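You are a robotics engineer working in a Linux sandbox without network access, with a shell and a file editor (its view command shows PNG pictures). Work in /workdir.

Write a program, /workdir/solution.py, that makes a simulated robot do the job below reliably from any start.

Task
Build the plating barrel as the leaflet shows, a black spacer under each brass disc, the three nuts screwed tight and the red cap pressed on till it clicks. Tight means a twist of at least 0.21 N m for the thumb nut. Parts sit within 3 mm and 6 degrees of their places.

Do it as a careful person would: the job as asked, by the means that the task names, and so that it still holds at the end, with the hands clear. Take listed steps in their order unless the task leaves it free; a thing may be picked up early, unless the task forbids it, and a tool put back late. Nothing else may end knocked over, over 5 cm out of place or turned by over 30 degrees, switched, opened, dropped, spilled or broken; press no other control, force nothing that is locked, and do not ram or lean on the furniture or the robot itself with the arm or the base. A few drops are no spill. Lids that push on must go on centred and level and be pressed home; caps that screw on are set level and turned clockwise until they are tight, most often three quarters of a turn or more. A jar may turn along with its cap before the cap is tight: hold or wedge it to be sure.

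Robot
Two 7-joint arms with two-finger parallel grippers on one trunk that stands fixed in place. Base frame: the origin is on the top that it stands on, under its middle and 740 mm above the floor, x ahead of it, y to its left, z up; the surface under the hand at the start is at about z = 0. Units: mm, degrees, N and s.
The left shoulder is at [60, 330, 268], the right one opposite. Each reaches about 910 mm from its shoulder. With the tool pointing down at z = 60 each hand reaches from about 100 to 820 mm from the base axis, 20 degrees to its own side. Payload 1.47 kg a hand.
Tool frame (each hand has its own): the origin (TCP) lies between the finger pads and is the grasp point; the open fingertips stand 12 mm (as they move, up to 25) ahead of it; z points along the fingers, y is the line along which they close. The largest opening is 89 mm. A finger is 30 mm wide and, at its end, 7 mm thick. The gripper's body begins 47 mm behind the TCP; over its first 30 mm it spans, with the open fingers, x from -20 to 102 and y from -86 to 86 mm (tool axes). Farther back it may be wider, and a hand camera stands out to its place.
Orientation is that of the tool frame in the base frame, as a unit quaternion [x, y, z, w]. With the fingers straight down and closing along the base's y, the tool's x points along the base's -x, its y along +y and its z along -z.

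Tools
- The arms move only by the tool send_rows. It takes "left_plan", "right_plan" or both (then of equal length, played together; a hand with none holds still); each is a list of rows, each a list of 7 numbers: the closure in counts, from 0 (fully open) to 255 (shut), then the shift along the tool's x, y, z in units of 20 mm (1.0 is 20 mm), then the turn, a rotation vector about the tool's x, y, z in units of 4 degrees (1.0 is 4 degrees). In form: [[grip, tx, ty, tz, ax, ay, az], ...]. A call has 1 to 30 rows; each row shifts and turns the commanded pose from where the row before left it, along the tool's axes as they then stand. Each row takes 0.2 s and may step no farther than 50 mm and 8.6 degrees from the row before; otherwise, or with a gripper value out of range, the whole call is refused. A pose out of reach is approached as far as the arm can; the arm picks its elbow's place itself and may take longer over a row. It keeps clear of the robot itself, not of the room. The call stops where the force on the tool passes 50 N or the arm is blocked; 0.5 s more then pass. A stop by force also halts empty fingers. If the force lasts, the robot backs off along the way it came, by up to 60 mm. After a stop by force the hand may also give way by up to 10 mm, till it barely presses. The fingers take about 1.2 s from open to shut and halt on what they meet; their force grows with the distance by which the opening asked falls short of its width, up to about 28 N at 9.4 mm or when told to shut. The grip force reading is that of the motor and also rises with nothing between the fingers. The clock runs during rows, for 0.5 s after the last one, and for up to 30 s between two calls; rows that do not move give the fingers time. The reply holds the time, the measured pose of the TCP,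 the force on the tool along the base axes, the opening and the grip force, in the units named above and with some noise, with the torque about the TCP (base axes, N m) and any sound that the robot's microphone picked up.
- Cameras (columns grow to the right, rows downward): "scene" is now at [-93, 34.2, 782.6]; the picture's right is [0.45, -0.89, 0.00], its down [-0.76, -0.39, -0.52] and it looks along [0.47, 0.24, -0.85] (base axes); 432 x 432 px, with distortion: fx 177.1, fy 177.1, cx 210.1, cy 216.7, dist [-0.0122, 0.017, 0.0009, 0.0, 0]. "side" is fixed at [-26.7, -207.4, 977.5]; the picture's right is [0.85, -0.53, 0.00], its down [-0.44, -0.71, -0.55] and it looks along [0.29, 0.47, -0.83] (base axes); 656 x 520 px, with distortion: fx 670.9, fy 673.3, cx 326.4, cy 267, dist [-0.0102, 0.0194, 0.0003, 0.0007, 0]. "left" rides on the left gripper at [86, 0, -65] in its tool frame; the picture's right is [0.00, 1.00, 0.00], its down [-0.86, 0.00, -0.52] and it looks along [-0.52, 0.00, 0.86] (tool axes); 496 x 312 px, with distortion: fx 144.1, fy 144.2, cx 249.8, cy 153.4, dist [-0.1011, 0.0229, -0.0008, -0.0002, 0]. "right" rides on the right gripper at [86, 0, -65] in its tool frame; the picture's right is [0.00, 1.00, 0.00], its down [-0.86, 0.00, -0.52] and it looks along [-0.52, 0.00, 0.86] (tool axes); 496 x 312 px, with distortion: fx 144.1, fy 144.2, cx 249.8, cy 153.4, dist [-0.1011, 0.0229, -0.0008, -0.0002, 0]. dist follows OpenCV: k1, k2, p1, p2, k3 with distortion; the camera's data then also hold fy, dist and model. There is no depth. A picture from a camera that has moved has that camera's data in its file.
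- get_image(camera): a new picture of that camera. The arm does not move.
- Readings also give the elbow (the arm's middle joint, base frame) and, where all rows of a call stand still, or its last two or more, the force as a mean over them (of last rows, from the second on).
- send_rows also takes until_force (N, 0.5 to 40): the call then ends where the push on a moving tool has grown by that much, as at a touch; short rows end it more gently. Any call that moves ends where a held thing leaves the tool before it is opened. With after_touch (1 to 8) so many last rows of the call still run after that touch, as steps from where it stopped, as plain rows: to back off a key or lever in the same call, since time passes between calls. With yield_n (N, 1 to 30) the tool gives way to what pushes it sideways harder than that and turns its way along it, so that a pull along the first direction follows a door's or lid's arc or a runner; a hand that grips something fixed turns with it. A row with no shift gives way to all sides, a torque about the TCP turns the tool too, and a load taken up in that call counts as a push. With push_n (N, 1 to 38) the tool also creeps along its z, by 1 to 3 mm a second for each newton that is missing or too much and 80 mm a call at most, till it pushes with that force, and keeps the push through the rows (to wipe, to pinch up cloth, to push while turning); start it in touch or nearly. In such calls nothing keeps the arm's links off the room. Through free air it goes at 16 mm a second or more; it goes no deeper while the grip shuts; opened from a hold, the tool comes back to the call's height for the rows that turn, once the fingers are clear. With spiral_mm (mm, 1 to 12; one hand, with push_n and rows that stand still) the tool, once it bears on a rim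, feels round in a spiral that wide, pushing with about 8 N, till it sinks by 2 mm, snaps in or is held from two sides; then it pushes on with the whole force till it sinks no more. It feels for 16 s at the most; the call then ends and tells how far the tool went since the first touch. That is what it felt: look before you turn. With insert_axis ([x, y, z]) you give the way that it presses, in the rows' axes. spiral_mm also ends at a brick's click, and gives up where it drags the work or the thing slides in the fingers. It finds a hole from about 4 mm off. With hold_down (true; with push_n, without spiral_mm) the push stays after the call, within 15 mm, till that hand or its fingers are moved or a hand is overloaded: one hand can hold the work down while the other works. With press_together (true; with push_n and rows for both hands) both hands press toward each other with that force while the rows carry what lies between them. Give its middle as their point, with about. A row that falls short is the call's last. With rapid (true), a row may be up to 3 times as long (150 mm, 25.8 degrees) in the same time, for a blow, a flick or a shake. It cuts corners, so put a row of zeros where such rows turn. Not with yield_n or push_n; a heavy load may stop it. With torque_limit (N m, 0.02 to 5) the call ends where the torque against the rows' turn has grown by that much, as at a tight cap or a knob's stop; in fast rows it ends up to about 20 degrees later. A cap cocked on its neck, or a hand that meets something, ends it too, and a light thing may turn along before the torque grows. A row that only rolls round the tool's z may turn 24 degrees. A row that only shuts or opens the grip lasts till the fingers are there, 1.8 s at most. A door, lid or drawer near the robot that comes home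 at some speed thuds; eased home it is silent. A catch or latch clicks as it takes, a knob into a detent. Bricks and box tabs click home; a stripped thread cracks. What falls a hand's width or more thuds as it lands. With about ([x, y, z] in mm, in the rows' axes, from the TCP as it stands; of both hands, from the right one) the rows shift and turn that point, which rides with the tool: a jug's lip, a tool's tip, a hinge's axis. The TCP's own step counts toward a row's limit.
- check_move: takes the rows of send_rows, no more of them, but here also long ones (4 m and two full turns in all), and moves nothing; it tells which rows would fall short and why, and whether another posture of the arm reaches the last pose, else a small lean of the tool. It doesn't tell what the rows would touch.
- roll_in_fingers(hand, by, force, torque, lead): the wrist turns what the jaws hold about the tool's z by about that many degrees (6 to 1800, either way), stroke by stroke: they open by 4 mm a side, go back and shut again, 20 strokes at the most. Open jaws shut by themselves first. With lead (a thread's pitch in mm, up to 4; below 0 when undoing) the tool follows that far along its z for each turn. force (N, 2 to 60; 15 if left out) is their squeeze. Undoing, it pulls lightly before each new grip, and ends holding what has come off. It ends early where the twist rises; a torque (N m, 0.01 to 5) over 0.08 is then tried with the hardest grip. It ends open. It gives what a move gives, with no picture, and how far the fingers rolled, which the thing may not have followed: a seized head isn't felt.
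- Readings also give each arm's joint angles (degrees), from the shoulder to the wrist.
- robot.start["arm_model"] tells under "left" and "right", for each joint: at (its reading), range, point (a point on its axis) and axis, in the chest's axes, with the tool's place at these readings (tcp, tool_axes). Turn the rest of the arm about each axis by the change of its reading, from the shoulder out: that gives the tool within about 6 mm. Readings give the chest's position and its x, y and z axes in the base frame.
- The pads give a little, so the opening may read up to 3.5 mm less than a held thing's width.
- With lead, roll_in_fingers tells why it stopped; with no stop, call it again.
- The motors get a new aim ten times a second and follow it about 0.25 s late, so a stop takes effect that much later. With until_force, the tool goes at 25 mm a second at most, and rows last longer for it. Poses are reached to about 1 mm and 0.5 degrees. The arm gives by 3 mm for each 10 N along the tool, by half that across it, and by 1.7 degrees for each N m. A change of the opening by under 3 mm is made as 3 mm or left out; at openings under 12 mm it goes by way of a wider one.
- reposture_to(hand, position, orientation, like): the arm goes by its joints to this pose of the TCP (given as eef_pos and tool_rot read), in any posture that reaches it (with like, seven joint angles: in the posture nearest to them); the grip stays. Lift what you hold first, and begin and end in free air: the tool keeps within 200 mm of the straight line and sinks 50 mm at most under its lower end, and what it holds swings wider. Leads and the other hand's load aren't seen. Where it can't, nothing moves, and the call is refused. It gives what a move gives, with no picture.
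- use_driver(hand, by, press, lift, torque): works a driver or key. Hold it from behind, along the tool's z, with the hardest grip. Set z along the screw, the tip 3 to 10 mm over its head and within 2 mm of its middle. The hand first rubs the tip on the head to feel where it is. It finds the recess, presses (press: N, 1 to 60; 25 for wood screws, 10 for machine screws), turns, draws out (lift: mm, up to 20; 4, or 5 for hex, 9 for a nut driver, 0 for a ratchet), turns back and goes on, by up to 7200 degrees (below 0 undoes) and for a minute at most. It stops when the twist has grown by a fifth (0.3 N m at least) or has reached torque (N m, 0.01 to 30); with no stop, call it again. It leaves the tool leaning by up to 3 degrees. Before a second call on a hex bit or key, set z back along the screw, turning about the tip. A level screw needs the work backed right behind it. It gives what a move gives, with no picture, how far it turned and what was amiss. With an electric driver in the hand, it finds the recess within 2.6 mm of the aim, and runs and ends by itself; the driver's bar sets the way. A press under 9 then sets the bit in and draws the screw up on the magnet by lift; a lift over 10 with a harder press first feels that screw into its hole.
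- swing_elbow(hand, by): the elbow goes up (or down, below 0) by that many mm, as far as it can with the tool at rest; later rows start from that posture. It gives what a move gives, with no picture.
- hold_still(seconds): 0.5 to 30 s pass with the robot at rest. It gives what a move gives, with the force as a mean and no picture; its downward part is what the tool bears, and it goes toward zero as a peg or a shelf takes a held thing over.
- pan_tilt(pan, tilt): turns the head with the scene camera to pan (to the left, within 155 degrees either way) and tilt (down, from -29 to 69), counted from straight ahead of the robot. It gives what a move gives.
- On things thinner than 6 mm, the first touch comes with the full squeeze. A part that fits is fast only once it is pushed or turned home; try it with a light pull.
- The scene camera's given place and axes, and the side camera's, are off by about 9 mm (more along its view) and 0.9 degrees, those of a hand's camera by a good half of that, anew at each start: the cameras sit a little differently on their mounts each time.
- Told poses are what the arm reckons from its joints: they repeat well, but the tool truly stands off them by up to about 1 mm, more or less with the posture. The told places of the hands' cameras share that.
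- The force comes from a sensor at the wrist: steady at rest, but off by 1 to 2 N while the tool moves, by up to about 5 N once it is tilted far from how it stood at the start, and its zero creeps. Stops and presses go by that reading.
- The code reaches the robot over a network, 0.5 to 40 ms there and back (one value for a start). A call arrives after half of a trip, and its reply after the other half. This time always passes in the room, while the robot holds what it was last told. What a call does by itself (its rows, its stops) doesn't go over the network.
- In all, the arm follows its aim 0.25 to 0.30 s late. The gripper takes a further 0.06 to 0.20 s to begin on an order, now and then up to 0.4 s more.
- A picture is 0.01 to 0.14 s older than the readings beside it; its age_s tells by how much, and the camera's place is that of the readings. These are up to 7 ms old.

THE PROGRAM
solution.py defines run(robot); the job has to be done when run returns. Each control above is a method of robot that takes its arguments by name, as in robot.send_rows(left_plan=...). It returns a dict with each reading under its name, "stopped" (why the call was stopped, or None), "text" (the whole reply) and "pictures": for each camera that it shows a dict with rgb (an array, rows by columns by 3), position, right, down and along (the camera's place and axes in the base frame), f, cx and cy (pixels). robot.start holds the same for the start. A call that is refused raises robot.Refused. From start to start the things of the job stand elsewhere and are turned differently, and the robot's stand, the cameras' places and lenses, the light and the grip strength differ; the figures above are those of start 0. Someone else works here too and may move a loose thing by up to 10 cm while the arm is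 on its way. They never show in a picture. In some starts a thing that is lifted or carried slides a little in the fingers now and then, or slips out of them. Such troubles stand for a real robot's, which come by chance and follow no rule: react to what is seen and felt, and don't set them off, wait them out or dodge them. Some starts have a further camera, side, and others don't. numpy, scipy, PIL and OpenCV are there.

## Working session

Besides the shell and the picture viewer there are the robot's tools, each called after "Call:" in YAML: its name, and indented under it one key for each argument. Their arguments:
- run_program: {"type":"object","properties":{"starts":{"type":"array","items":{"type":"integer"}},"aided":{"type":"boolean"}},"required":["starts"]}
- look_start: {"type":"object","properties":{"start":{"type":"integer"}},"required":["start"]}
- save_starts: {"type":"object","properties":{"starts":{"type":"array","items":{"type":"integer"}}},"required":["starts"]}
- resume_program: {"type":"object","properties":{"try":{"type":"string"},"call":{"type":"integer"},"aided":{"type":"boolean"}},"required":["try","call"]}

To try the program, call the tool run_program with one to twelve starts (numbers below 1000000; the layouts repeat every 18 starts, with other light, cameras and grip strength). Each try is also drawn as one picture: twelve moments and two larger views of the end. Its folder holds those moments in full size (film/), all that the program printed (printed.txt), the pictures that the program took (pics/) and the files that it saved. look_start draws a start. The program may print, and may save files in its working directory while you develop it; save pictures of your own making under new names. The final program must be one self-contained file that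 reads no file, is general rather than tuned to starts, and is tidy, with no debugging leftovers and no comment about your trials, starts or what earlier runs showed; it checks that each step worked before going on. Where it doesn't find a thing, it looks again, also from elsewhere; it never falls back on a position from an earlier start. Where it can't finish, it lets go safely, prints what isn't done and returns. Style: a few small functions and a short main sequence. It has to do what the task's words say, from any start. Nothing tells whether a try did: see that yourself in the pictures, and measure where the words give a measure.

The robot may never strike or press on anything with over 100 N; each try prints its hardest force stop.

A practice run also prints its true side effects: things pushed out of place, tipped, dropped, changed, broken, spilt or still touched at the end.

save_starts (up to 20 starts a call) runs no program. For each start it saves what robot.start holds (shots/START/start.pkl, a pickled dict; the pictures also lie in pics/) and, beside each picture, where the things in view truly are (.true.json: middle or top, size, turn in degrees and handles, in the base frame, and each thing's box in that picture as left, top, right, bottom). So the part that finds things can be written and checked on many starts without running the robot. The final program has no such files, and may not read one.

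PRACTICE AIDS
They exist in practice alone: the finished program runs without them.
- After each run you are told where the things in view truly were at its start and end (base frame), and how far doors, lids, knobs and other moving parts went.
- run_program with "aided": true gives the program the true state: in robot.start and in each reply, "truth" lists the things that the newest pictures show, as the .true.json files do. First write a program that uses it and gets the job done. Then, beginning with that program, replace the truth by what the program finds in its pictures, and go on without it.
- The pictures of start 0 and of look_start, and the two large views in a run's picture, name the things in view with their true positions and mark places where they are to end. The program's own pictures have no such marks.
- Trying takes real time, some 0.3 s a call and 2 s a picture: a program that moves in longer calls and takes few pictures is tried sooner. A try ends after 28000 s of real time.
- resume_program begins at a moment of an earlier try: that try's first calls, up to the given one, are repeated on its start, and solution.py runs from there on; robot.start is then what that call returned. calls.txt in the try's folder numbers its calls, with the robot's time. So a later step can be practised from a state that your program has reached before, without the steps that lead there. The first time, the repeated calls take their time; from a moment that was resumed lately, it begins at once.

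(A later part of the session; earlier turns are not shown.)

```bash
cd /workdir; cat src/35_shapes.py src/40_bench.py src/65_recover.py
```

```text
def box(length, width, z, sign, foot=None):
    corners = np.array([[1, 1], [-1, 1], [-1, -1], [1, -1], [1, 1]]) * [length / 2, width / 2]
    return np.vstack([side(a, b, z, sign, int(max(2, flat(b - a) / 7)), foot) for a, b in zip(corners, corners[1:])])


def roller(start, end, radius, axis, sign, ends=(0, 180)):
    """Edge points of a cylinder that lies along x with its axis at a height."""
    flanks = [[x, way * radius, axis + radius / 4, 90 * way, sign, axis - radius / 4]
              for way in (-1, 1) for x in np.arange(start + 1.2, end, 2.5)]
    return np.array(flanks + [[start if way else end, y, axis + rise, way, sign, axis - rise]
                              for way in ends for y in np.linspace(-0.8, 0.8, int(0.8 * radius)) * radius
                              for rise in [np.sqrt(radius**2 - y**2)]])


def copies(shape, angles):
    return np.vstack([placed(shape, np.array([0, 0, 0, angle])) for angle in angles])


def slot(filled):
    """The tops of the two half posts beside the wheel's slot on the x axis, and of a panel between them."""
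    corners = [(45.4, 26.2), (45.4, 19), (48.4, 19), (48.4, 25.7), (56, 25.7), (56, 19.2), (58.5, 19.2), (58.5, 33.8)]
    half = np.vstack([side(a, b, 107.5, sign, count) for a, b, sign, count
                      in zip(corners, corners[1:], (0, 0, 1, 1, 1, 0, 0), (3, 1, 2, 3, 2, 1, 5))])
    if filled:
        half = np.vstack([half[half[:, 4] == 0], side((54.4, 0), (54.4, 20), 106, 1, 3), side((49.6, 20), (49.6, 0), 106, 1, 3)])
    return np.vstack([half, half * [1, -1, 1, -1, 1, 1]])


def wheel_shape(filled=()):
    return np.vstack([copies(slot(angle in filled), [angle]) for angle in SLOTS] + [ring(80.5, 16, -1)])


SLOTS, STUDS, RACK_SLOTS = range(30, 360, 60), range(0, 360, 120), range(-85, 86, 34)
LEANS, TURNING = (0, 20, -20, 35, -35, -50, -60), (40, -50, -60)
HUB = np.vstack([ring(15, 26, 1), ring(5.5, 26, -1), ring(5.5, 26, -1)])
PLATE = np.vstack([ring(76, 10, -1, 0)[::2], ring(19, 24, 1)[::2], ring(10, 24, -1)])
PANEL = box(48, 5, 90, 1)
UPRIGHTS = np.array([[x, 2.5 * way, z, 90 * way, 1, z] for x in (-23, 23) for way in (-1, 1) for z in range(30, 90, 12)])

# solids: half length, half width, rounding, top; tips: height of the fingertips in a grip; lip: its edge as seen in a grip
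Kind = namedtuple("Kind", "solids shape channel width tips lip period leans turns",
                  defaults=(None, LIGHT, 0, 0, None, 15, LEANS, None))
KINDS = {
    "mast": Kind([(0, 0, 52, 900)]),
    "base": Kind([(0, 0, 80, 90), (0, 0, 72, 300)]),
    "leaflet": Kind([(0, 215, 0, 275)], np.vstack([side((0, 210), (0, -210), 3, 1, 40), side((0, -210), (14, -210), 3, 1, 4),
                                                   side((14, 210), (0, 210), 3, 1, 4)])),
    "tray": Kind([(115, 95, 0, 18)], box(230, 190, 18, 1), WARM),
    "rack": Kind([(35, 108, 0, 30)], box(70, 216, 30, 1), WARM, period=180),
    "wheel": Kind([(0, 0, 81, 16), (0, 0, 68, 131), (0, 0, 10, 160)], np.vstack([wheel_shape(), HUB]), period=120),
    "plate": Kind([(0, 0, 76, 10), (0, 0, 19, 24)], np.vstack([PLATE, copies(ring(5, 10, -1, centre=(61.5, 0)), STUDS)]),
                  LIGHT, 37.5, 11.5, arc(76, 10, -1), 120, (0,)),
    "panel": Kind([(24, 2.5, 0, 90)], np.vstack([PANEL, UPRIGHTS]), LIGHT, 4.8, 76, side((23.5, -2), (23.5, 2), 0, 1, 3),
                  180, (0, 20, -20, 30, -30)),
    "rod": Kind([(0, 0, 12, 14), (0, 0, 5, 131)], np.vstack([ring(4.5, 130, 1), ring(12, 13, 1, 10)]), RED, 10, 104,
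                arc(11.5, 10, 1), 15, (0,)),
    "spacer": Kind([(0, 0, 9, 16)], ring(9, 16, -1, 0), LIGHT, 18, 2.5, arc(8.3, 0, -1)),
    "disc": Kind([(0, 0, 18, 8)], np.vstack([ring(18, 8, 1, 0), ring(5.5, 8, -1)]), YELLOW, 36, 1, arc(17.3, 0, 1)),
    "nut": Kind([(0, 0, 15, 16)], np.vstack([ring(14.3, 16, 1, 5), ring(4, 16, -1)]), BLUE, 29.6, 3.5,
                np.vstack([arc(14, 5, 1), ring(4, 15.5, -1)])),
    "bush": Kind([(0, 0, 16, 22)], np.vstack([ring(16, 22, 1, 12), ring(5.5, 22, -1)]), LIGHT, 32, 14, ring(5.5, 22, -1)),
    "cap": Kind([(0, 0, 9.5, 16)], ring(9.5, 16, 1, 0), RED, 18.8, 5, arc(9, 0, 1)),
}


def fallen(name, shape, channel, width, tips, *turns):
    """A part that has fallen over; if it lies, its top is toward x.

    turns: what a quarter turn makes of it, the height of a point of its axis before and after, and the angle."""
    radius = flat(shape).max()
    KINDS[name] = Kind([(0, 0, radius, shape[:, 2].max())], shape, channel, width, tips, None,
                       15 if "upturned" in name else 90 if radius < 30 else 180, (0, 20, -20, 35, -35), turns)


fallen("lying panel", box(90, 48, 5, 1, 0), BEIGE, 48, 0.5, "panel", 2.5, 45, 90)
fallen("lying edgewise panel", box(90, 5, 48, 1), LIGHT, 4.8, 15, "panel", 24, 45, 90)
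fallen("lying rod", np.vstack([roller(-65, 66, 5, 9, 1), roller(-55, -52, 12, 12, 1)]), RED, 10, 1, "rod", 8.8, 65, 93.4)
fallen("lying spacer", roller(-8, 8, 9, 9, -1), LIGHT, 18, 2, "spacer", 9, 8, 90)
fallen("lying cap", roller(-8, 8, 9.5, 9.5, 1), RED, 18.8, 2, "cap", 9.5, 8, 90)
fallen("lying nut", np.vstack([roller(-5.5, 5.5, 14.3, 15, 1), roller(-10.5, -5.5, 8, 15, 1, [180])]), BLUE, 29.6, 8, "nut", 15, 10.5, 90)
fallen("lying bush", np.vstack([roller(-5, 5, 16, 16, 1), roller(-17, -5, 9, 16, 1, [180])]), LIGHT, 32, 9, "bush", 16, 17, 90)
fallen("upturned cap", ring(5, 16, -1), RED, 18.8, 2, "lying cap", 8, 9.5, 90)
fallen("upturned nut", np.vstack([ring(14.3, 11, 1, 0), ring(4, 16, -1)]), BLUE, 29.6, 1, "lying nut", 5.5, 15, 90)
fallen("upturned bush", np.vstack([ring(9, 22, 1), ring(5.5, 22, -1)]), LIGHT, 32, 1, "lying bush", 5, 16, 90)


def postures(name):
    return [other for other in KINDS if other.split()[-1] == name.split()[-1]]


def turns_to_try(name):
    return range(0, 360, 4 if KINDS[name].solids[0][2] > 40 else 12) if "lying" in name else (0,)


class Thing:
    """Something on the bench, with the pose (x, y, z, yaw) of its foot."""

    def __init__(self, name, pose):
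        self.become(name, pose)

    def become(self, name, pose):
        self.name, self.kind, self.pose = name, KINDS[name], np.array(pose, float)
        self.shape, self.solids = self.kind.shape, self.kind.solids

    def at(self, x, y, z=0, yaw=0):
        """A pose given in the thing's own frame."""
        return self.pose + [*(turn(self.pose[3] * UP) @ [x, y, z]), yaw]

    def distance(self, points):
        local = (points - self.pose[:3]) @ turn(self.pose[3] * UP)
        if self.name == "leaflet":  # it leans back by 30 degrees on a stand
            local[..., 0] = np.minimum(local[..., 0] * 0.866 - local[..., 2] * 0.5, 0)
        return np.min([np.hypot(np.maximum(flat(np.maximum(abs(local[..., :2]) - [x, y], 0)) - rounding, 0),
                                np.maximum(local[..., 2] - top, 0)) for x, y, rounding, top in self.solids], 0)
GRID = np.stack(np.meshgrid(np.arange(-100, 660, 2), np.arange(-760, 900, 2), indexing="ij"), -1).astype(np.float32)
GROUND = np.dstack([GRID, 0 * GRID[..., 0]])
OVERVIEW = {  # bearing and distance from the shoulder, and turn of the camera
    "left": ((45, 330, 0), (0, 320, 0), (-45, 380, 0), (-50, 520, 130), (-40, 260, 130), (40, 260, 130)),
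    "right": ((0, 320, 0), (45, 380, 0), (35, 420, 130), (50, 260, 130))}


def edge_field(pictures, z, channel, soft=0.08):
    """The edges at height z seen from above, averaged over the pictures: what lies at other heights blurs away."""
    total, weights = np.zeros(GRID.shape, np.float32), np.full(GRID.shape[:2], 0.2, np.float32)
    for picture in pictures:
        eye = picture.camera()[0]
        weight = np.clip(1.6 - flat(GRID - eye[:2]) / eye[2], 0, 1)
        left, top, width, height = cv2.boundingRect(np.uint8(weight > 0))
        part = np.s_[top:top + height, left:left + width]
        pixels = picture.project(GROUND[part] + z * UP).astype(np.float32)
        view = cv2.remap(tone(np.log(picture.colours[:182]), channel), pixels, None, cv2.INTER_LINEAR, borderValue=np.nan)
        slope = np.dstack(np.gradient(cv2.GaussianBlur(view, (3, 3), 0)))
        weight = weight[part] * np.isfinite(flat(slope))
        total[part] += np.nan_to_num(slope * (weight / np.hypot(flat(slope), soft))[..., None])
        weights[part] += weight
    return total / weights[..., None]


def match(field, shape, yaws=(0,)):
    """For each place on the bench, how well the shape fits there, and its best turn."""
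    scores = []
    for yaw in yaws:
        turned = placed(shape, np.array([0, 0, 0, yaw]))
        cells = np.rint(turned[:, :2] / 2).astype(int)
        half = abs(cells).max()
        kernel = np.zeros((2 * half + 1, 2 * half + 1, 2), np.float32)
        np.add.at(kernel, tuple((cells + half).T), -unit(turned[:, 3])[:, :2] * turned[:, 4:5] / len(shape))
        scores.append(sum(cv2.filter2D(field[..., i], -1, kernel[..., i], borderType=cv2.BORDER_CONSTANT) for i in (0, 1)))
    return np.max(scores, 0), np.array(yaws)[np.argmax(scores, 0)]


def peaks(scores, yaws, count, apart):
    """The best poses (x, y, 0, yaw), each with its score."""
    found = []
    for _ in range(count):
        cell = np.unravel_index(scores.argmax(), scores.shape)
        found.append((np.array([*GRID[cell], 0, yaws[cell]], float), scores[cell]))
        scores = np.where(flat(GRID - GRID[cell]) < apart, -1, scores)
    return found


def clearance(points, things):
    return np.min([thing.distance(points) for thing in things], 0)


def nearest_views(pictures, pose, count):
    return sorted(pictures, key=lambda picture: flat(picture.project(pose[:3]) - [248, 95]))[:count]


def spot_slate(pictures, name, shape, allowed=True):
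    """The wheel or the end plate: the slate-coloured disc whose details fit best; and its score."""
    scores, yaws = match(edge_field(pictures, 12, WARM + LIGHT / 3, 0.04), np.vstack([ring(78, 0, -1), ring(82, 0, -1)]))
    pose, score = max((search([picture], shape, LIGHT, pose, 18, range(0, 120, 4))
                       for pose, _ in peaks(np.where(allowed, scores, -1), yaws, 3, 100)
                       for picture in nearest_views(pictures, pose, 2)), key=lambda found: found[1])
    return Thing(name, pose), score


def turned_to_stud(pictures, pose):
    """Of the wheel's two poses, the one with a bright stud on its x axis."""
    wheel = Thing("wheel", pose)
    feet = np.array([wheel.at(*61.5 * unit(angle)[:2], 109)[:3] for angle in range(0, 360, 60)])
    light = np.array([picture.sample(picture.project(feet), LIGHT) for picture in pictures])
    return wheel.at(0, 0, 0, 60 * (np.nanmean(light[:, 1::2]) > np.nanmean(light[:, ::2])))


def spot(pictures, name, z, allowed=True, count=1, yaws=(0,), earlier=None):
    """The likeliest things of a kind with their feet at height z, each with its score.

    earlier: older pictures, and the cells in which whatever they show does not count."""
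    kind = KINDS[name]
    z_edges = z + kind.shape[:, [2, 5]].mean()
    scores, turns = match(edge_field(pictures, z_edges, kind.channel), kind.shape, yaws)
    if earlier:
        old = match(edge_field(earlier[0], z_edges, kind.channel), kind.shape, yaws)[0]
        scores = scores - earlier[1] * np.maximum(cv2.dilate(old, np.ones((5, 5))), 0)
    return [(Thing(name, pose + [0, 0, z, 0]), score)
            for pose, score in peaks(np.where(allowed, scores, -1), turns, count, max(25, 1.5 * flat(kind.shape).max()))]


def spot_rack(pictures, allowed=True):
    """The rack, by its wood and the row of panels in it."""
    row = np.vstack([placed(PANEL, [0, y, 0, 0]) for y in RACK_SLOTS])
    wood, tops = edge_field(pictures, 30, WARM), edge_field(pictures, 98, LIGHT)
    yaws = np.arange(0, 180, 3)
    scores = np.array([match(wood, KINDS["rack"].shape, [yaw])[0] + match(tops, row, [yaw])[0] for yaw in yaws])
    pose, score = peaks(np.where(allowed, scores.max(0) / 2, -1), yaws[scores.argmax(0)], 1, 1)[0]
    return Thing("rack", pose), score


class Bench:
    """The two arms and all that is known to stand in their way."""

    def __init__(self, robot):
        self.arms = [Arm(robot, "left"), Arm(robot, "right")]
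        self.things = [Thing("mast", [0, 0, 0, 0])] + [Thing("base", [*arm.shoulder[:2], 0, 0]) for arm in self.arms]
        self.working, self.hold, self.plan, self.failed = self.arms[1], None, None, []
        self.handle, self.dragged, self.earlier = None, np.zeros(3), None

    def named(self, name):
        return [thing for thing in self.things if thing.name == name]

    def other(self, arm):
        return self.arms[arm is self.arms[0]]

    def use(self, arm):
        if arm is not self.working and not self.working.park():
            raise Trouble(f"the {self.working.side} arm cannot get out of the way")
        self.working = arm

    def free(self, room):
        """The grid cells that are so far from every known thing."""
        return clearance(GROUND, self.things) > room

    def overview(self):
        pictures = []
        for arm in self.arms:
            self.use(arm)
            arm.rise()
            for direction, radius, roll in OVERVIEW[arm.side]:
                if arm.fly(at_height(arm.shoulder + radius * unit(direction), TRAVEL), pointing(direction + roll)):
                    pictures.append(arm.look())
        return pictures

    def circle(self, arm, centre):
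        """Pictures of the wheel from all round."""
        self.use(arm)
        arm.rise()
        pictures, away = [], unit(bearing(centre - self.other(arm).shoulder))
        for roll, z, back in ((135, 200, 40), (45, 200, 40), (0, 250, 86), (-45, 200, 40), (-135, 200, 40)):
            for shift in (0, 50, 100):
                heading = bearing(centre - arm.shoulder) + roll
                out = centre - back * unit(heading) + shift * away - arm.shoulder
                pos = at_height(arm.shoulder + unit(bearing(out)) * np.clip(flat(out), 180, 660), z)
                if arm.fly(pos, pointing(heading)):
                    pictures.append(arm.look())
                    break
        arm.rise()
        return pictures

    def add(self, name, found, least, count=1):
        things = [thing for thing, score in sorted(found, key=lambda one: -one[1])[:count] if score > least]
        if len(things) < count:
            raise Trouble(f"not found: {name}")
        self.things += things
        return things[0]

    def survey(self):
        """Find everything, and calibrate the hand cameras on the wheel."""
        del self.things[3:]
        pictures = self.overview()
        self.wheel = self.add("wheel", [spot_slate(pictures, "wheel", KINDS["wheel"].shape)], 0.25)
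        for arm in self.arms[::-1]:
            close = self.circle(arm, self.wheel.pose[:3])
            self.wheel.pose = turned_to_stud(close, calibrate(arm, close, self.wheel.shape, self.wheel.pose))
            pictures += close
        self.find_furnishings(pictures)
        for name, count in (("nut", 3), ("disc", 3), ("bush", 1), ("spacer", 3)):
            self.add(name, self.spot_parts(pictures, name, count), 0.3, count)
        self.earlier = pictures, clearance(GROUND, [thing for thing in self.things if thing.kind.width]) > 5

    def find_furnishings(self, pictures):
        tray = self.add("tray", spot(pictures, "tray", 0, self.free(60), yaws=range(0, 180, 3)), 0.3)
        rack = self.add("rack", [spot_rack(pictures, self.free(20))], 0.2)
        self.add("plate", [spot_slate(pictures, "plate", KINDS["plate"].shape, self.free(60))], 0.2)
        self.things += [Thing("panel", rack.at(0, y, 8)) for y in RACK_SLOTS]
        self.things += [leaflet for leaflet, score in spot(pictures, "leaflet", 0, self.free(15) & (GRID[..., 0] > 300), 2,
                                                           range(-25, 26)) if score > 0.38]
        cap = spot(pictures, "cap", 20, self.on(tray))[0][0]
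        tray.pose[3] += 180 * ((cap.pose - tray.pose)[:3] @ unit(tray.pose[3] + 90) < 0)
        self.things += [Thing("rod", tray.at(-84, 62, 9)), Thing("cap", tray.at(28, 62, 20))]
        self.rod_hole = self.things[-2].pose

    def views(self, centre):
        """Pictures of a place from several sides."""
        arm, pictures = self.working, []
        arm.rise()
        for roll in (-100, 0, 100):
            heading = bearing(centre - arm.shoulder) + roll
            out = centre - 30 * unit(heading) - arm.shoulder
            if arm.fly(at_height(arm.shoulder + unit(bearing(out)) * np.clip(flat(out), 220, 600), TRAVEL), pointing(heading)):
                pictures.append(arm.look())
        return pictures

    def find_again(self, thing):
        """Look for the wheel, the plate or the rack after it has moved: first nearby, then all over the bench."""
        if thing in self.things:
            self.things.remove(thing)
        pictures = self.views(thing.pose[:3])
        for reach in (200, 2000):
            pictures += self.overview() if reach > 200 or not pictures else []
            near = flat(GRID - thing.pose[:2]) < reach
            if thing.name == "rack":
                found, score = spot_rack(pictures, near)
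            else:
                found, score = spot_slate(pictures, thing.name, thing.shape, near & self.free(60))
            if score > 0.2:
                turned = wrap(found.pose[3] - thing.pose[3], 180 if thing.name == "rack" else 60 if thing is self.wheel else 120)
                self.move(thing, np.r_[found.pose[:3], thing.pose[3] + turned])
                return self.things.append(thing)
        raise GiveUp(f"the {thing.name} is nowhere to be seen")

    def move(self, thing, pose):
        """Note a thing's new pose; the rack takes its panels along."""
        panels = self.named("panel") * (thing.name == "rack")
        slots = [(panel.pose - thing.pose)[:3] @ unit(thing.pose[3] + 90) for panel in panels]
        thing.pose = pose
        for panel, y in zip(panels, slots):
            panel.pose = thing.at(0, RACK_SLOTS[np.argmin(abs(y - RACK_SLOTS))], 8)

    def holders(self, name):
        """The vacant places in which the rod or a panel can stand."""
        if name == "rod":
            return [Thing(name, self.rod_hole)]
        slots = [Thing(name, self.named("rack")[0].at(0, y, 8)) for y in RACK_SLOTS]
        return [slot for slot in slots if all(flat(slot.pose - panel.pose) > 17 for panel in self.named(name))]

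    def on(self, tray):
        return tray.distance(GROUND) == 0

    def spot_parts(self, pictures, name, count):
        """Small parts of a kind, on the bench or on the tray."""
        if name in ("rod", "panel"):
            return [(one, search(nearest_views(pictures, one.pose, 3), one.shape, one.kind.channel, one.pose, 3)[1])
                    for one in self.holders(name)]
        tray = self.named("tray")[0]
        bore = flat(GRID - tray.at(-28, 62)[:2]) < 16
        others = [thing for thing in self.things if thing is not tray]
        free = clearance(GROUND, others) > (5 if KINDS[name].turns else KINDS[name].width / 2)
        levels = [(0, ~self.on(tray)), (18, self.on(tray) & ~bore)] + [(6, bore)] * (name == "bush")
        kit = self.named("wheel") + self.named("rack") + [tray]
        return [(thing, score - clearance(thing.pose[:3], kit) / 1500) for z, where in levels
                for thing, score in spot(pictures, name, z, free & where, count + 3, turns_to_try(name), self.earlier)]
def close_views(bench, thing):
    pictures = []
    for lean in (-35, 0, 20):
        with suppress(Trouble):
            pictures.append(approach(bench, plans(bench, thing, product(bench.arms, [lean]))).arm.look())
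    return pictures


def judge(pictures, suspect, expected):
    """The posture whose outline fits a part best, the expected one if in doubt; with its pose and its score."""
    found = []
    for name in [suspect.name] if suspect.name.endswith(("rod", "panel")) else postures(suspect.name):
        kind = KINDS[name]
        pose, score = search(pictures, kind.shape, kind.channel, suspect.pose, 3 if name in ("rod", "panel") else 8, turns_to_try(name))
        pose, support = fit(pictures, kind.shape, kind.channel, pose, (0, 1, 3) if "lying" in name else (0, 1))
        found.append((score + support + 0.1 * (name == expected), name, pose, score))
    return max(found, key=lambda one: one[0])[1:]


def suspects(bench, thing, laid):
    """Where a part may be: where it was just laid, or else where the pictures show something like it, in any posture."""
    if laid:
        yield thing
    pictures, tried = bench.views(thing.pose[:3]) + bench.overview(), []
    found = (one for name in postures(thing.name) for one in bench.spot_parts(pictures, name, 1))
    for suspect, score in sorted(found, key=lambda one: -one[1]):
        if score > 0.08 and len(tried) < 4 and all(flat(suspect.pose - pose) > 20 for pose in tried):
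            tried.append(suspect.pose)
            yield suspect


def seek(bench, thing, laid):
    """Find a part that has been moved, dropped or laid down, and see how it lies."""
    if thing in bench.things:
        bench.things.remove(thing)
    for suspect in suspects(bench, thing, laid):
        name, pose, score = judge(close_views(bench, suspect) or bench.views(suspect.pose[:3]), suspect, thing.name)
        if score > 0.25:
            if suspect is thing and name == thing.name:  # its ends may look alike, but it lies as it was laid
                pose[3] = thing.pose[3] + wrap(pose[3] - thing.pose[3], 180)
            thing.become(name, pose)
            return bench.things.append(thing)
    raise GiveUp(f"the {thing.name} is nowhere to be seen")


def turning_holds(bench, name):
    """The holds on a fallen part after whose quarter turn there is somewhere to set it down."""
    holds = []
    for arm, lean in product(bench.arms, TURNING):
        trial = Thing(name, [0, 0, 0, 0])
        hold = Hold(bench, arm, trial, lean, *grasp(trial, 0, lean), trial.kind.width)
        hold.quarter_turn()
        holds += [(arm, lean)] * any(rests(bench, hold))
    if not holds:
        raise GiveUp(f"there is no room to stand the {name} up")
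    return holds


def recover(bench, thing):
    """Find a thing again. A part that has fallen over is brought into the open and stood up, a quarter turn at a time."""
    if thing.name in ("wheel", "plate", "rack"):
        return bench.find_again(thing)
    for moves in range(8):
        seek(bench, thing, moves > 0)
        if not thing.kind.turns:
            return
        pick(bench, margin(bench, thing) > 0 and plans(bench, thing, turning_holds(bench, thing.name)) or grips(bench, thing))
        if bench.hold.lean in TURNING:
            bench.hold.quarter_turn()
        set_aside(bench, turning_holds(bench, thing.name) if thing.kind.turns else None)
    raise GiveUp(f"the {thing.name} cannot be stood up")
```

```bash
cd /workdir; cat src/30_picture.py; cat dev/build.py; cat dev/lg.sh; ls dev; cat dev/hooks.py 2>/dev/null | head -120
```

```text
LIGHT, YELLOW, BLUE, RED, WARM, BEIGE = np.array(
    [[1 / 3, 1 / 3, 1 / 3], [-0.4, 1.4, -1], [-1, 0, 1], [1, -1.5, 0.5], [1, 0, -1], [1.2, 0.8, -2]], np.float32)


def tone(colours, channel):
    """One channel of a picture. Only patches of faint warmth count as beige, so that wood and brass do not."""
    image = colours @ channel
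    if channel is BEIGE:
        image = cv2.morphologyEx(np.clip(2 * np.minimum(image, 0.75 - image), 0, 1), cv2.MORPH_OPEN, np.ones((5, 5)))
    return image


class Picture:
    """A hand camera's picture: its colours are scaled so that the bench's grey is (1, 1, 1)."""

    def __init__(self, arm, data):
        self.arm, self.data = arm, data
        self.told = Rotation.from_matrix(np.array([data["right"], data["down"], data["along"]]).T).as_matrix()
        colours = np.log(cv2.GaussianBlur(np.asarray(data["rgb"], np.float32), (0, 0), 0.6) + 6)
        some = colours[::3, ::3].reshape(-1, 3)
        grey = np.median(some - some.mean(1, keepdims=True), 0)
        some = colours[:170:2, 100:400:2].reshape(-1, 3)
        for _ in range(3):
            grey = np.median(some[np.argsort(np.ptp(some - grey, axis=1))[:len(some) // 4]], 0)
        self.colours = np.exp(colours - grey)

    def camera(self):
        """The camera's place and axes, corrected by what is known of its mount."""
        return self.data["position"] + self.told @ self.arm.mount[:3], self.told @ turn(self.arm.mount[3:])

    def project(self, points):
        eye, axes = self.camera()
        seen = (points - eye) @ axes
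        x, y = (np.clip(seen[..., i] / np.maximum(seen[..., 2], 1), -4, 4) for i in (0, 1))
        k1, k2, p1, p2, k3 = self.data["dist"]
        r2 = x * x + y * y
        gain = 1 + r2 * (k1 + r2 * (k2 + r2 * k3))
        column = self.data["cx"] + self.data["f"] * (x * gain + 2 * p1 * x * y + p2 * (r2 + 2 * x * x))
        row = self.data["cy"] + self.data["fy"] * (y * gain + 2 * p2 * x * y + p1 * (r2 + 2 * y * y))
        return np.stack([column, row], -1) - 0.5

    def sample(self, pixels, channel, rows=182):
        """A colour channel at these pixels; NaN outside the picture and where the fingers begin."""
        grid = pixels.reshape(-1, pixels.shape[-2], 2).astype(np.float32)
        image = tone(self.colours[:rows], channel)
        if channel is WARM:  # wooden things are told by their hue, even in shadow
            image /= np.sqrt(self.colours[:rows] @ LIGHT)
        return cv2.remap(image, grid, None, cv2.INTER_CUBIC, borderValue=np.nan).reshape(pixels.shape[:-1])


def ring(radius, z, sign, foot=None, centre=(0, 0)):
    """Edge points, as rows of: x, y, z, outward bearing, sign of the inside's contrast, z of the wall's foot."""
    angles = np.linspace(0, 360, int(np.clip(2.5 * radius, 16, 72)), endpoint=False)
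    return np.array([[*(centre + radius * unit(a)[:2]), z, a, sign, z if foot is None else foot] for a in angles])


def arc(radius, z, sign):
    """The part of a ring's edge points that faces along x."""
    return np.array([[*radius * unit(a)[:2], z, a, sign, z] for a in np.linspace(-50, 50, 9)])


def side(start, end, z, sign, count, foot=None):
    """Edge points along a line that has the inside on its left."""
    start, end = np.array(start, float), np.array(end, float)
    return np.array([[*(start + (end - start) * (i + 1) / (count + 1)), z, bearing(end - start) - 90, sign,
                      z if foot is None else foot] for i in range(count)])


def placed(shape, pose):
    """Edge points turned by pose[3] and moved to pose[:3]."""
    shape = shape + [0, 0, 0, pose[3], 0, pose[2]]
    shape[:, :3] = shape[:, :3] @ turn(pose[3] * UP).T + pose[:3]
    return shape


def outline(picture, shape, pose):
    """Where the edge points lie in the picture, and the outward normals there."""
    shape = placed(shape, pose)
    facing = np.sum((picture.camera()[0] - shape[:, :3]) * unit(shape[:, 3]), 1) > 0
    points = np.c_[shape[:, :2], np.where(facing, shape[:, 5], shape[:, 2])]
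    pixels = picture.project(points)
    along = picture.project(points + unit(shape[:, 3] + 90) / 10) - pixels
    return pixels, np.c_[-along[:, 1], along[:, 0]] / (flat(along)[:, None] + 1e-9)


def contrast(step, shape):
    return np.nan_to_num(np.where(shape[:, 4] == 0, abs(step), step * shape[:, 4]))


def search(pictures, shape, channel, pose, reach, yaws=(0,)):
    """The pose within `reach` mm, at one of the turns, whose outline meets the most contrast; and that contrast."""
    steps = np.linspace(-reach, reach, 2 * min(reach, 12) + 1)
    shifts = np.stack(np.meshgrid(steps, steps, 0, 0), -1).reshape(-1, 4)
    scores = np.zeros((len(yaws), len(shifts)))
    for picture in pictures:
        for score, yaw in zip(scores, yaws):
            start = pose + [0, 0, 0, yaw]
            pixels, normals = outline(picture, shape, start)
            rates = np.array([outline(picture, shape, start + shift)[0] - pixels for shift in np.eye(4)[:2]])
            pixels = pixels + np.einsum("si,ipk->spk", shifts[:, :2], np.clip(rates, -3, 3))
            step = picture.sample(pixels - normals, channel) - picture.sample(pixels + normals, channel)
            score += np.tanh(contrast(step, shape) / 0.2).mean(1) / len(pictures)
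    yaw, shift = np.unravel_index(scores.argmax(), scores.shape)
    return pose + shifts[shift] + [0, 0, 0, yaws[yaw]], scores.max()


def scan(picture, shape, channel, pose, way, reach):
    """How far along a direction the outline meets the most contrast, the nearer the likelier; and that contrast."""
    shifts, scores = np.arange(-reach, reach + 0.1, 0.2), []
    for shift in shifts:
        pixels, normals = outline(picture, shape, pose + [*shift * way, 0])
        inside, outside = (picture.sample(pixels + half * normals, channel, 230) for half in (-0.7, 0.7))
        scores.append(contrast(inside - outside, shape).mean() / (1 + abs(shift) / 15))
    return shifts[np.argmax(scores)], max(scores)


def edges(picture, shape, channel, pose, reach):
    """The strongest edge near each outline point: its pixel, the normal there and a weight."""
    pixels, normals = outline(picture, shape, pose)
    steps = np.arange(-reach - 0.5, reach + 0.51, 0.125)
    profile = picture.sample(pixels + steps[:, None, None] * normals, channel)
    slope = contrast(profile[:-8] - profile[8:], shape)
    best = slope.argmax(0)
    weight = np.clip(slope.max(0) / 0.06, 0, 1) * (best > 0) * (best < len(slope) - 1)
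    return pixels + steps[4 + best, None] * normals, normals, weight


def misfit(pictures, shape, pose, found):
    return np.concatenate([weight * np.sum((outline(picture, shape, pose)[0] - pixels) * normals, 1)
                           for picture, (pixels, normals, weight) in zip(pictures, found)])


def fit(pictures, shape, channel, pose, free=(0, 1)):
    """Refine the free entries of a pose (x, y, z, yaw) by the edges; also the share of the outline that agrees."""
    basis = np.eye(4)[list(free)]
    for reach in (2.5, 2, 1.5):
        found = [edges(picture, shape, channel, pose, reach) for picture in pictures]
        change = least_squares(lambda x: np.r_[misfit(pictures, shape, pose + x @ basis, found), x / 50],
                               np.zeros(len(basis)), loss="cauchy", f_scale=0.4, xtol=1e-3, ftol=1e-4).x
        pose = pose + change @ basis
    weights = np.concatenate([weight for _, _, weight in found])
    return pose, np.mean(weights * (abs(misfit(pictures, shape, pose, found)) < 0.7))


def calibrate(arm, pictures, shape, pose):
    """Find how the hand's camera sits on its mount from several pictures of the wheel; gives the wheel's pose."""
    poses = [fit([picture], shape, LIGHT, search([picture], shape, LIGHT, pose, 14, (-4, 0, 4))[0], (0, 1, 3))[0]
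             for picture in pictures]
    for reach in (2.5, 2, 1.5, 1.5):
        found = [edges(picture, shape, LIGHT, start, reach) for picture, start in zip(pictures, poses)]

        def residuals(x):
            arm.mount = x[3:]
            return np.r_[misfit(pictures, shape, np.insert(x[:3], 2, 0), found), x[3:6] / 8, x[6:]]

        best = least_squares(residuals, np.r_[np.delete(pose, 2), arm.mount], loss="soft_l1" if reach > 2 else "cauchy",
                             f_scale=0.4, xtol=1e-4, ftol=1e-4).x
        arm.mount, pose = best[3:], np.insert(best[:3], 2, 0)
        poses = [pose] * len(pictures)
    return pose
import glob,sys
src='\n\n'.join(open(f).read() for f in sorted(glob.glob('/workdir/src/*.py')))
if 'dev' in sys.argv: src+='\n\n'+open('/workdir/dev/hooks.py').read()
for f in sys.argv[1:]:
    if f.startswith('resume='):
        r=f[7:].split(':'); src+=f"\nRESUME=({r[0]!r},{r[1]},{r[2] if len(r)>2 else 99})\n"
        print([l for l in open(f'/workdir/runs/{r[0]}/log.txt') if f' STEP {r[1]} ' in l])
    if f.endswith('.py'): src+='\n\n'+open(f).read()
open('/workdir/solution.py','w').write(src)
#!/bin/bash
# usage: lg.sh run [from_time] [to_time] : compact log
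awk -v t0=${2:-0} -v t1=${3:-1e9} '($1+0>=t0 && $1+0<=t1) || $1+0==0' /workdir/runs/$1/log.txt | sed -e 's/stopped in row \([0-9]*\) ([a-z]* hand): the force on the tool changed.*was asked; the c/F@\1/' -e 's/  */ /g' | cut -c1-${4:-170}
__pycache__
ba.py
base0.py
build.py
data.py
ed.py
exp.py
geo.py
hooks.py
kin.py
leaf.pkl
lg.sh
lib.py
m0.pkl
m1.pkl
mk.py
mock.py
mot.py
scenes.pkl
src_before_recovery
t1.py
t10.py
t11.py
t12.py
t13.py
t14.py
t15.py
t16.py
t17.py
t18.py
t19.py
t2.py
t20.py
t21.py
t22.py
t23.py
t24.py
t25.py
t26.py
t27.py
t28.py
t29.py
t3.py
t30.py
t31.py
t32.py
t33.py
t34.py
t35.py
t36.py
t37.py
t38.py
t39.py
t4.py
t40.py
t41.py
t42.py
t43.py
t44.py
t45.py
t46.py
t47.py
t48.py
t5.py
t6.py
t7.py
t8.py
t9.py
x0left.npy
x1.py
x2.py
x3.py
x4.py
x5.py
x6.py
x7.py
# executed after src in the same namespace: logging for development runs
import time,pickle,traceback,functools
np.set_printoptions(suppress=True,precision=1,linewidth=200)
DEV=dict(t=0,n=0,truth=None,pics=[])
def log(*a):
    with open('log.txt','a') as f: print(f"{DEV['t']:6.1f} #{DEV['n']}",*a,file=f)
def short(rep):
    s=rep.get('stopped') or ''
    s='FORCE' if 'as much as was asked' in s else 'LEFT' if 'left the tool' in s else 'TORQUE' if 'torque grew' in s else s[:120]
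    return s+' '.join(l[:200] for l in rep['text'].split('\n') if 'short' in l and not l.startswith('stopped'))
class Spy:
    def __init__(s,robot): s.r=robot; s.start=robot.start; s.Refused=robot.Refused
    def __getattr__(s,name):
        f=getattr(s.r,name)
        def g(**k):
            DEV['n']+=1
            try: rep=f(**k)
            except s.Refused as e:
                DEV['n']-=1; log('  refused',name,str(e)[:150]); raise
            DEV['t']=rep.get('time',DEV['t'])
            if rep.get('truth') is not None and name=='get_image': DEV['truth']=rep['truth']
            if name=='check_move':
                if 'fall short' in rep['text']: log('  short',rep['text'][:160].replace('\n',' '))
            elif name!='get_image':
                h=k.get('hand') or ('left' if 'left_plan' in k else 'right' if 'right_plan' in k else DEV['bench'].working.side)
                with open('moves.txt','a') as o: print(f"{DEV['t']:6.1f} #{DEV['n']}",name[:4],h[0],np.array(rep[h+'_eef_pos']),'F',np.array(rep[h+'_contact_force']),'T',rep[h+'_torque'],'op',rep[h+'_opening'],{a:b for a,b in k.items() if a in('until_force','push_n','torque_limit')} or '',rep.get('heard') or '',short(rep),file=o)
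                if short(rep) or rep.get('heard'): log('  !',h[0],np.array(rep[h+'_eef_pos']),'F',np.array(rep[h+'_contact_force']),'T',rep[h+'_torque'],'op',rep[h+'_opening'],rep.get('heard') or '',short(rep))
            return rep
        return g
def true_near(name,pose):
    T=DEV['truth']
    if not T: return None
    T=T['things'] if isinstance(T,dict) else T
    c=[t for t in T if name.split()[-1] in t['name']]
    if not c: return None
    t=min(c,key=lambda t:np.linalg.norm(np.array(t['centre'])-pose[:3]))
    return np.array([*t['centre'][:2],t['foot_top_z'][0],t['yaw'],t['tilt']],float)
_look=Arm.look
def look(self):
    p=_look(self); hold=DEV['bench'].hold; tag=[f.name for f in traceback.extract_stack()[-3:-1]]
    rec=dict(n=DEV['n'],side=self.side,pos=self.pos,rot=self.rot,opening=float(self.opening),mount=self.mount,tag=tag,truth=DEV['truth'],
      things=[(t.name,t.pose.copy()) for t in DEV['bench'].things] if 'bench' in DEV else [],hold=None)
    if hold is not None and self.grip==255:
        rec['hold']=(hold.thing.name,hold.pose(),hold.lean); t=true_near(hold.thing.name,hold.pose())
        if t is not None: log('  inhand',hold.thing.name,'true-est(tool)',(t[:3]-hold.pose()[:3])@self.rot,'tilt',t[4],'op',self.opening)
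    DEV['pics'].append(rec); pickle.dump(DEV['pics'],open('pics.pkl','wb')); p.n=len(DEV['pics'])
    return p
Arm.look=look
def after(owner,name,fn):
    f=owner[name] if isinstance(owner,dict) else getattr(owner,name)
    @functools.wraps(f)
    def g(*a,**k):
        r=f(*a,**k); fn(r,*a,**k); return r
    if isinstance(owner,dict): owner[name]=g
    else: setattr(owner,name,g)
G_=globals()
after(G_,'pick',lambda r,b,*a:log('  held',b.hold.thing.name,b.hold.width))
after(Bench,'__init__',lambda r,s,*a:DEV.update(bench=s))
after(Bench,'survey',lambda r,s:log('survey',*[f"{t.name}{t.pose.astype(int)}" for t in s.things[3:] if t.name!='panel'],[a.mount for a in s.arms]))
after(G_,'hover',lambda r,*a:log('hover',r.thing.name,r.arm.side[0],r.thing.pose[:3].astype(int),f"h={wrap(r.heading):.0f} lean={r.lean} cost={r.cost:.1f}"))
after(G_,'search',lambda r,*a,**k:DEV.update(score=r[1]))
after(G_,'fit',lambda r,*a,**k:DEV.update(support=r[1],fit=r[0]))
_locate=locate
def locate(bench,thing,pictures,*a,**k):
    old=thing.pose.copy()
    try: _locate(bench,thing,pictures,*a,**k)
    finally:
        t=true_near(thing.name,DEV['fit'])
        log('  locate',thing.name,f"pic{pictures[0].n}",'moved',(DEV['fit']-old)[[0,1,3]],f"score {DEV['score']:.2f} support {DEV['support']:.2f}",'' if t is None else f"err {wrap(DEV['fit']-t[:4],60)[[0,1,3]]}")
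after(G_,'scan',lambda r,p,*a:log('  scan',f"pic{p.n} shift {r[0]:.1f} score {r[1]:.2f}"))
after(Hold,'measure',lambda r,s,p:log('  offset',s.thing.name,s.offset))
after(Hold,'touches',lambda r,s,z:log('  touches',s.offset))
after(G_,'tighten',lambda r,a,rest:log(f"  tighten {r:.2f} rest {rest:.2f} z {a.pos[2]:.1f}"))
after(G_,'sweep',lambda r,*a:log('  sweep',np.array(r)))
after(G_,'shows',lambda r,p,t:log('  shows',t.name,f"pic{p.n} {DEV['score']:.2f}+{DEV['support']:.2f} dz {DEV['fit'][2]-t.pose[2]:.1f}",'true',true_near(t.name,t.pose)))
after(Bench,'find_again',lambda r,s,t:log('FOUND',t.name,t.pose,f"true {true_near(t.name,t.pose)}"))
after(G_,'judge',lambda r,ps,s,e:log('JUDGE',s.name,s.pose.astype(int),f'pics{[p.n for p in ps]} ->',r[0],r[1],f'{r[2]:.2f}','true',true_near(r[0],r[1])))
_init=Trouble.__init__
def _ti(s,*a): _init(s,*a); log('TROUBLE',*a,[f.name for f in traceback.extract_stack()[-5:-1]])
Trouble.__init__=_ti
RESUME=None
_persist=persist
def persist(bench,step,*details):
    DEV['step']=DEV.get('step',-1)+1
    if RESUME:
        if DEV['step']==0: restore(bench,*RESUME)
        if DEV['step']<RESUME[1]: return
        if DEV['step']>RESUME[2]: raise GiveUp('dev stop')
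    elif DEV['step']==0: pickle.dump({k:bench.arms[0].robot.start[k] for k in('arm_model','chest position')},open('model.pkl','wb'))
    log('STEP',DEV['step'],step.__name__,*details)
    if DEV['step']: pickle.dump(dict(things=[(t.name,t.pose,t.shape) for t in bench.things],dragged=bench.dragged,mounts=[a.mount for a in bench.arms],grips=[a.grip for a in bench.arms],working=bench.arms.index(bench.working)),open(f"step{DEV['step']}.pkl",'wb'))
    return _persist(bench,step,*details)
def restore(bench,run,step,last):
    S=pickle.load(open(f'/workdir/runs/{run}/step{step}.pkl','rb')); bench.things=[]
    for name,pose,shape in S['things']: t=Thing(name,pose); t.shape=shape if name=='wheel' else t.shape; bench.things.append(t)
    bench.wheel=bench.named('wheel')[0]; bench.rod_hole=bench.named('tray')[0].at(-84,62,9); bench.dragged=S.get('dragged',np.zeros(3)); bench.handle=None if step<2 else ('rod',32) if step<19 else ('bush',119.5); bench.wheel.solids=bench.wheel.solids+[(0,0,76,135)]*(step>14); bench.working=bench.arms[S['working']]
    for a,m,g in zip(bench.arms,S['mounts'],S['grips']): a.mount,a.grip=m,g
_run=run
def run(robot):
    if RESUME:
        M=pickle.load(open(f'/workdir/runs/{RESUME[0]}/model.pkl','rb')); robot.start.update(M); pickle.dump(M,open('model.pkl','wb'))
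    try: _run(Spy(robot))
    except Exception: log(traceback.format_exc()); print(traceback.format_exc()[-600:])
    log('end cpu',time.process_time())
```

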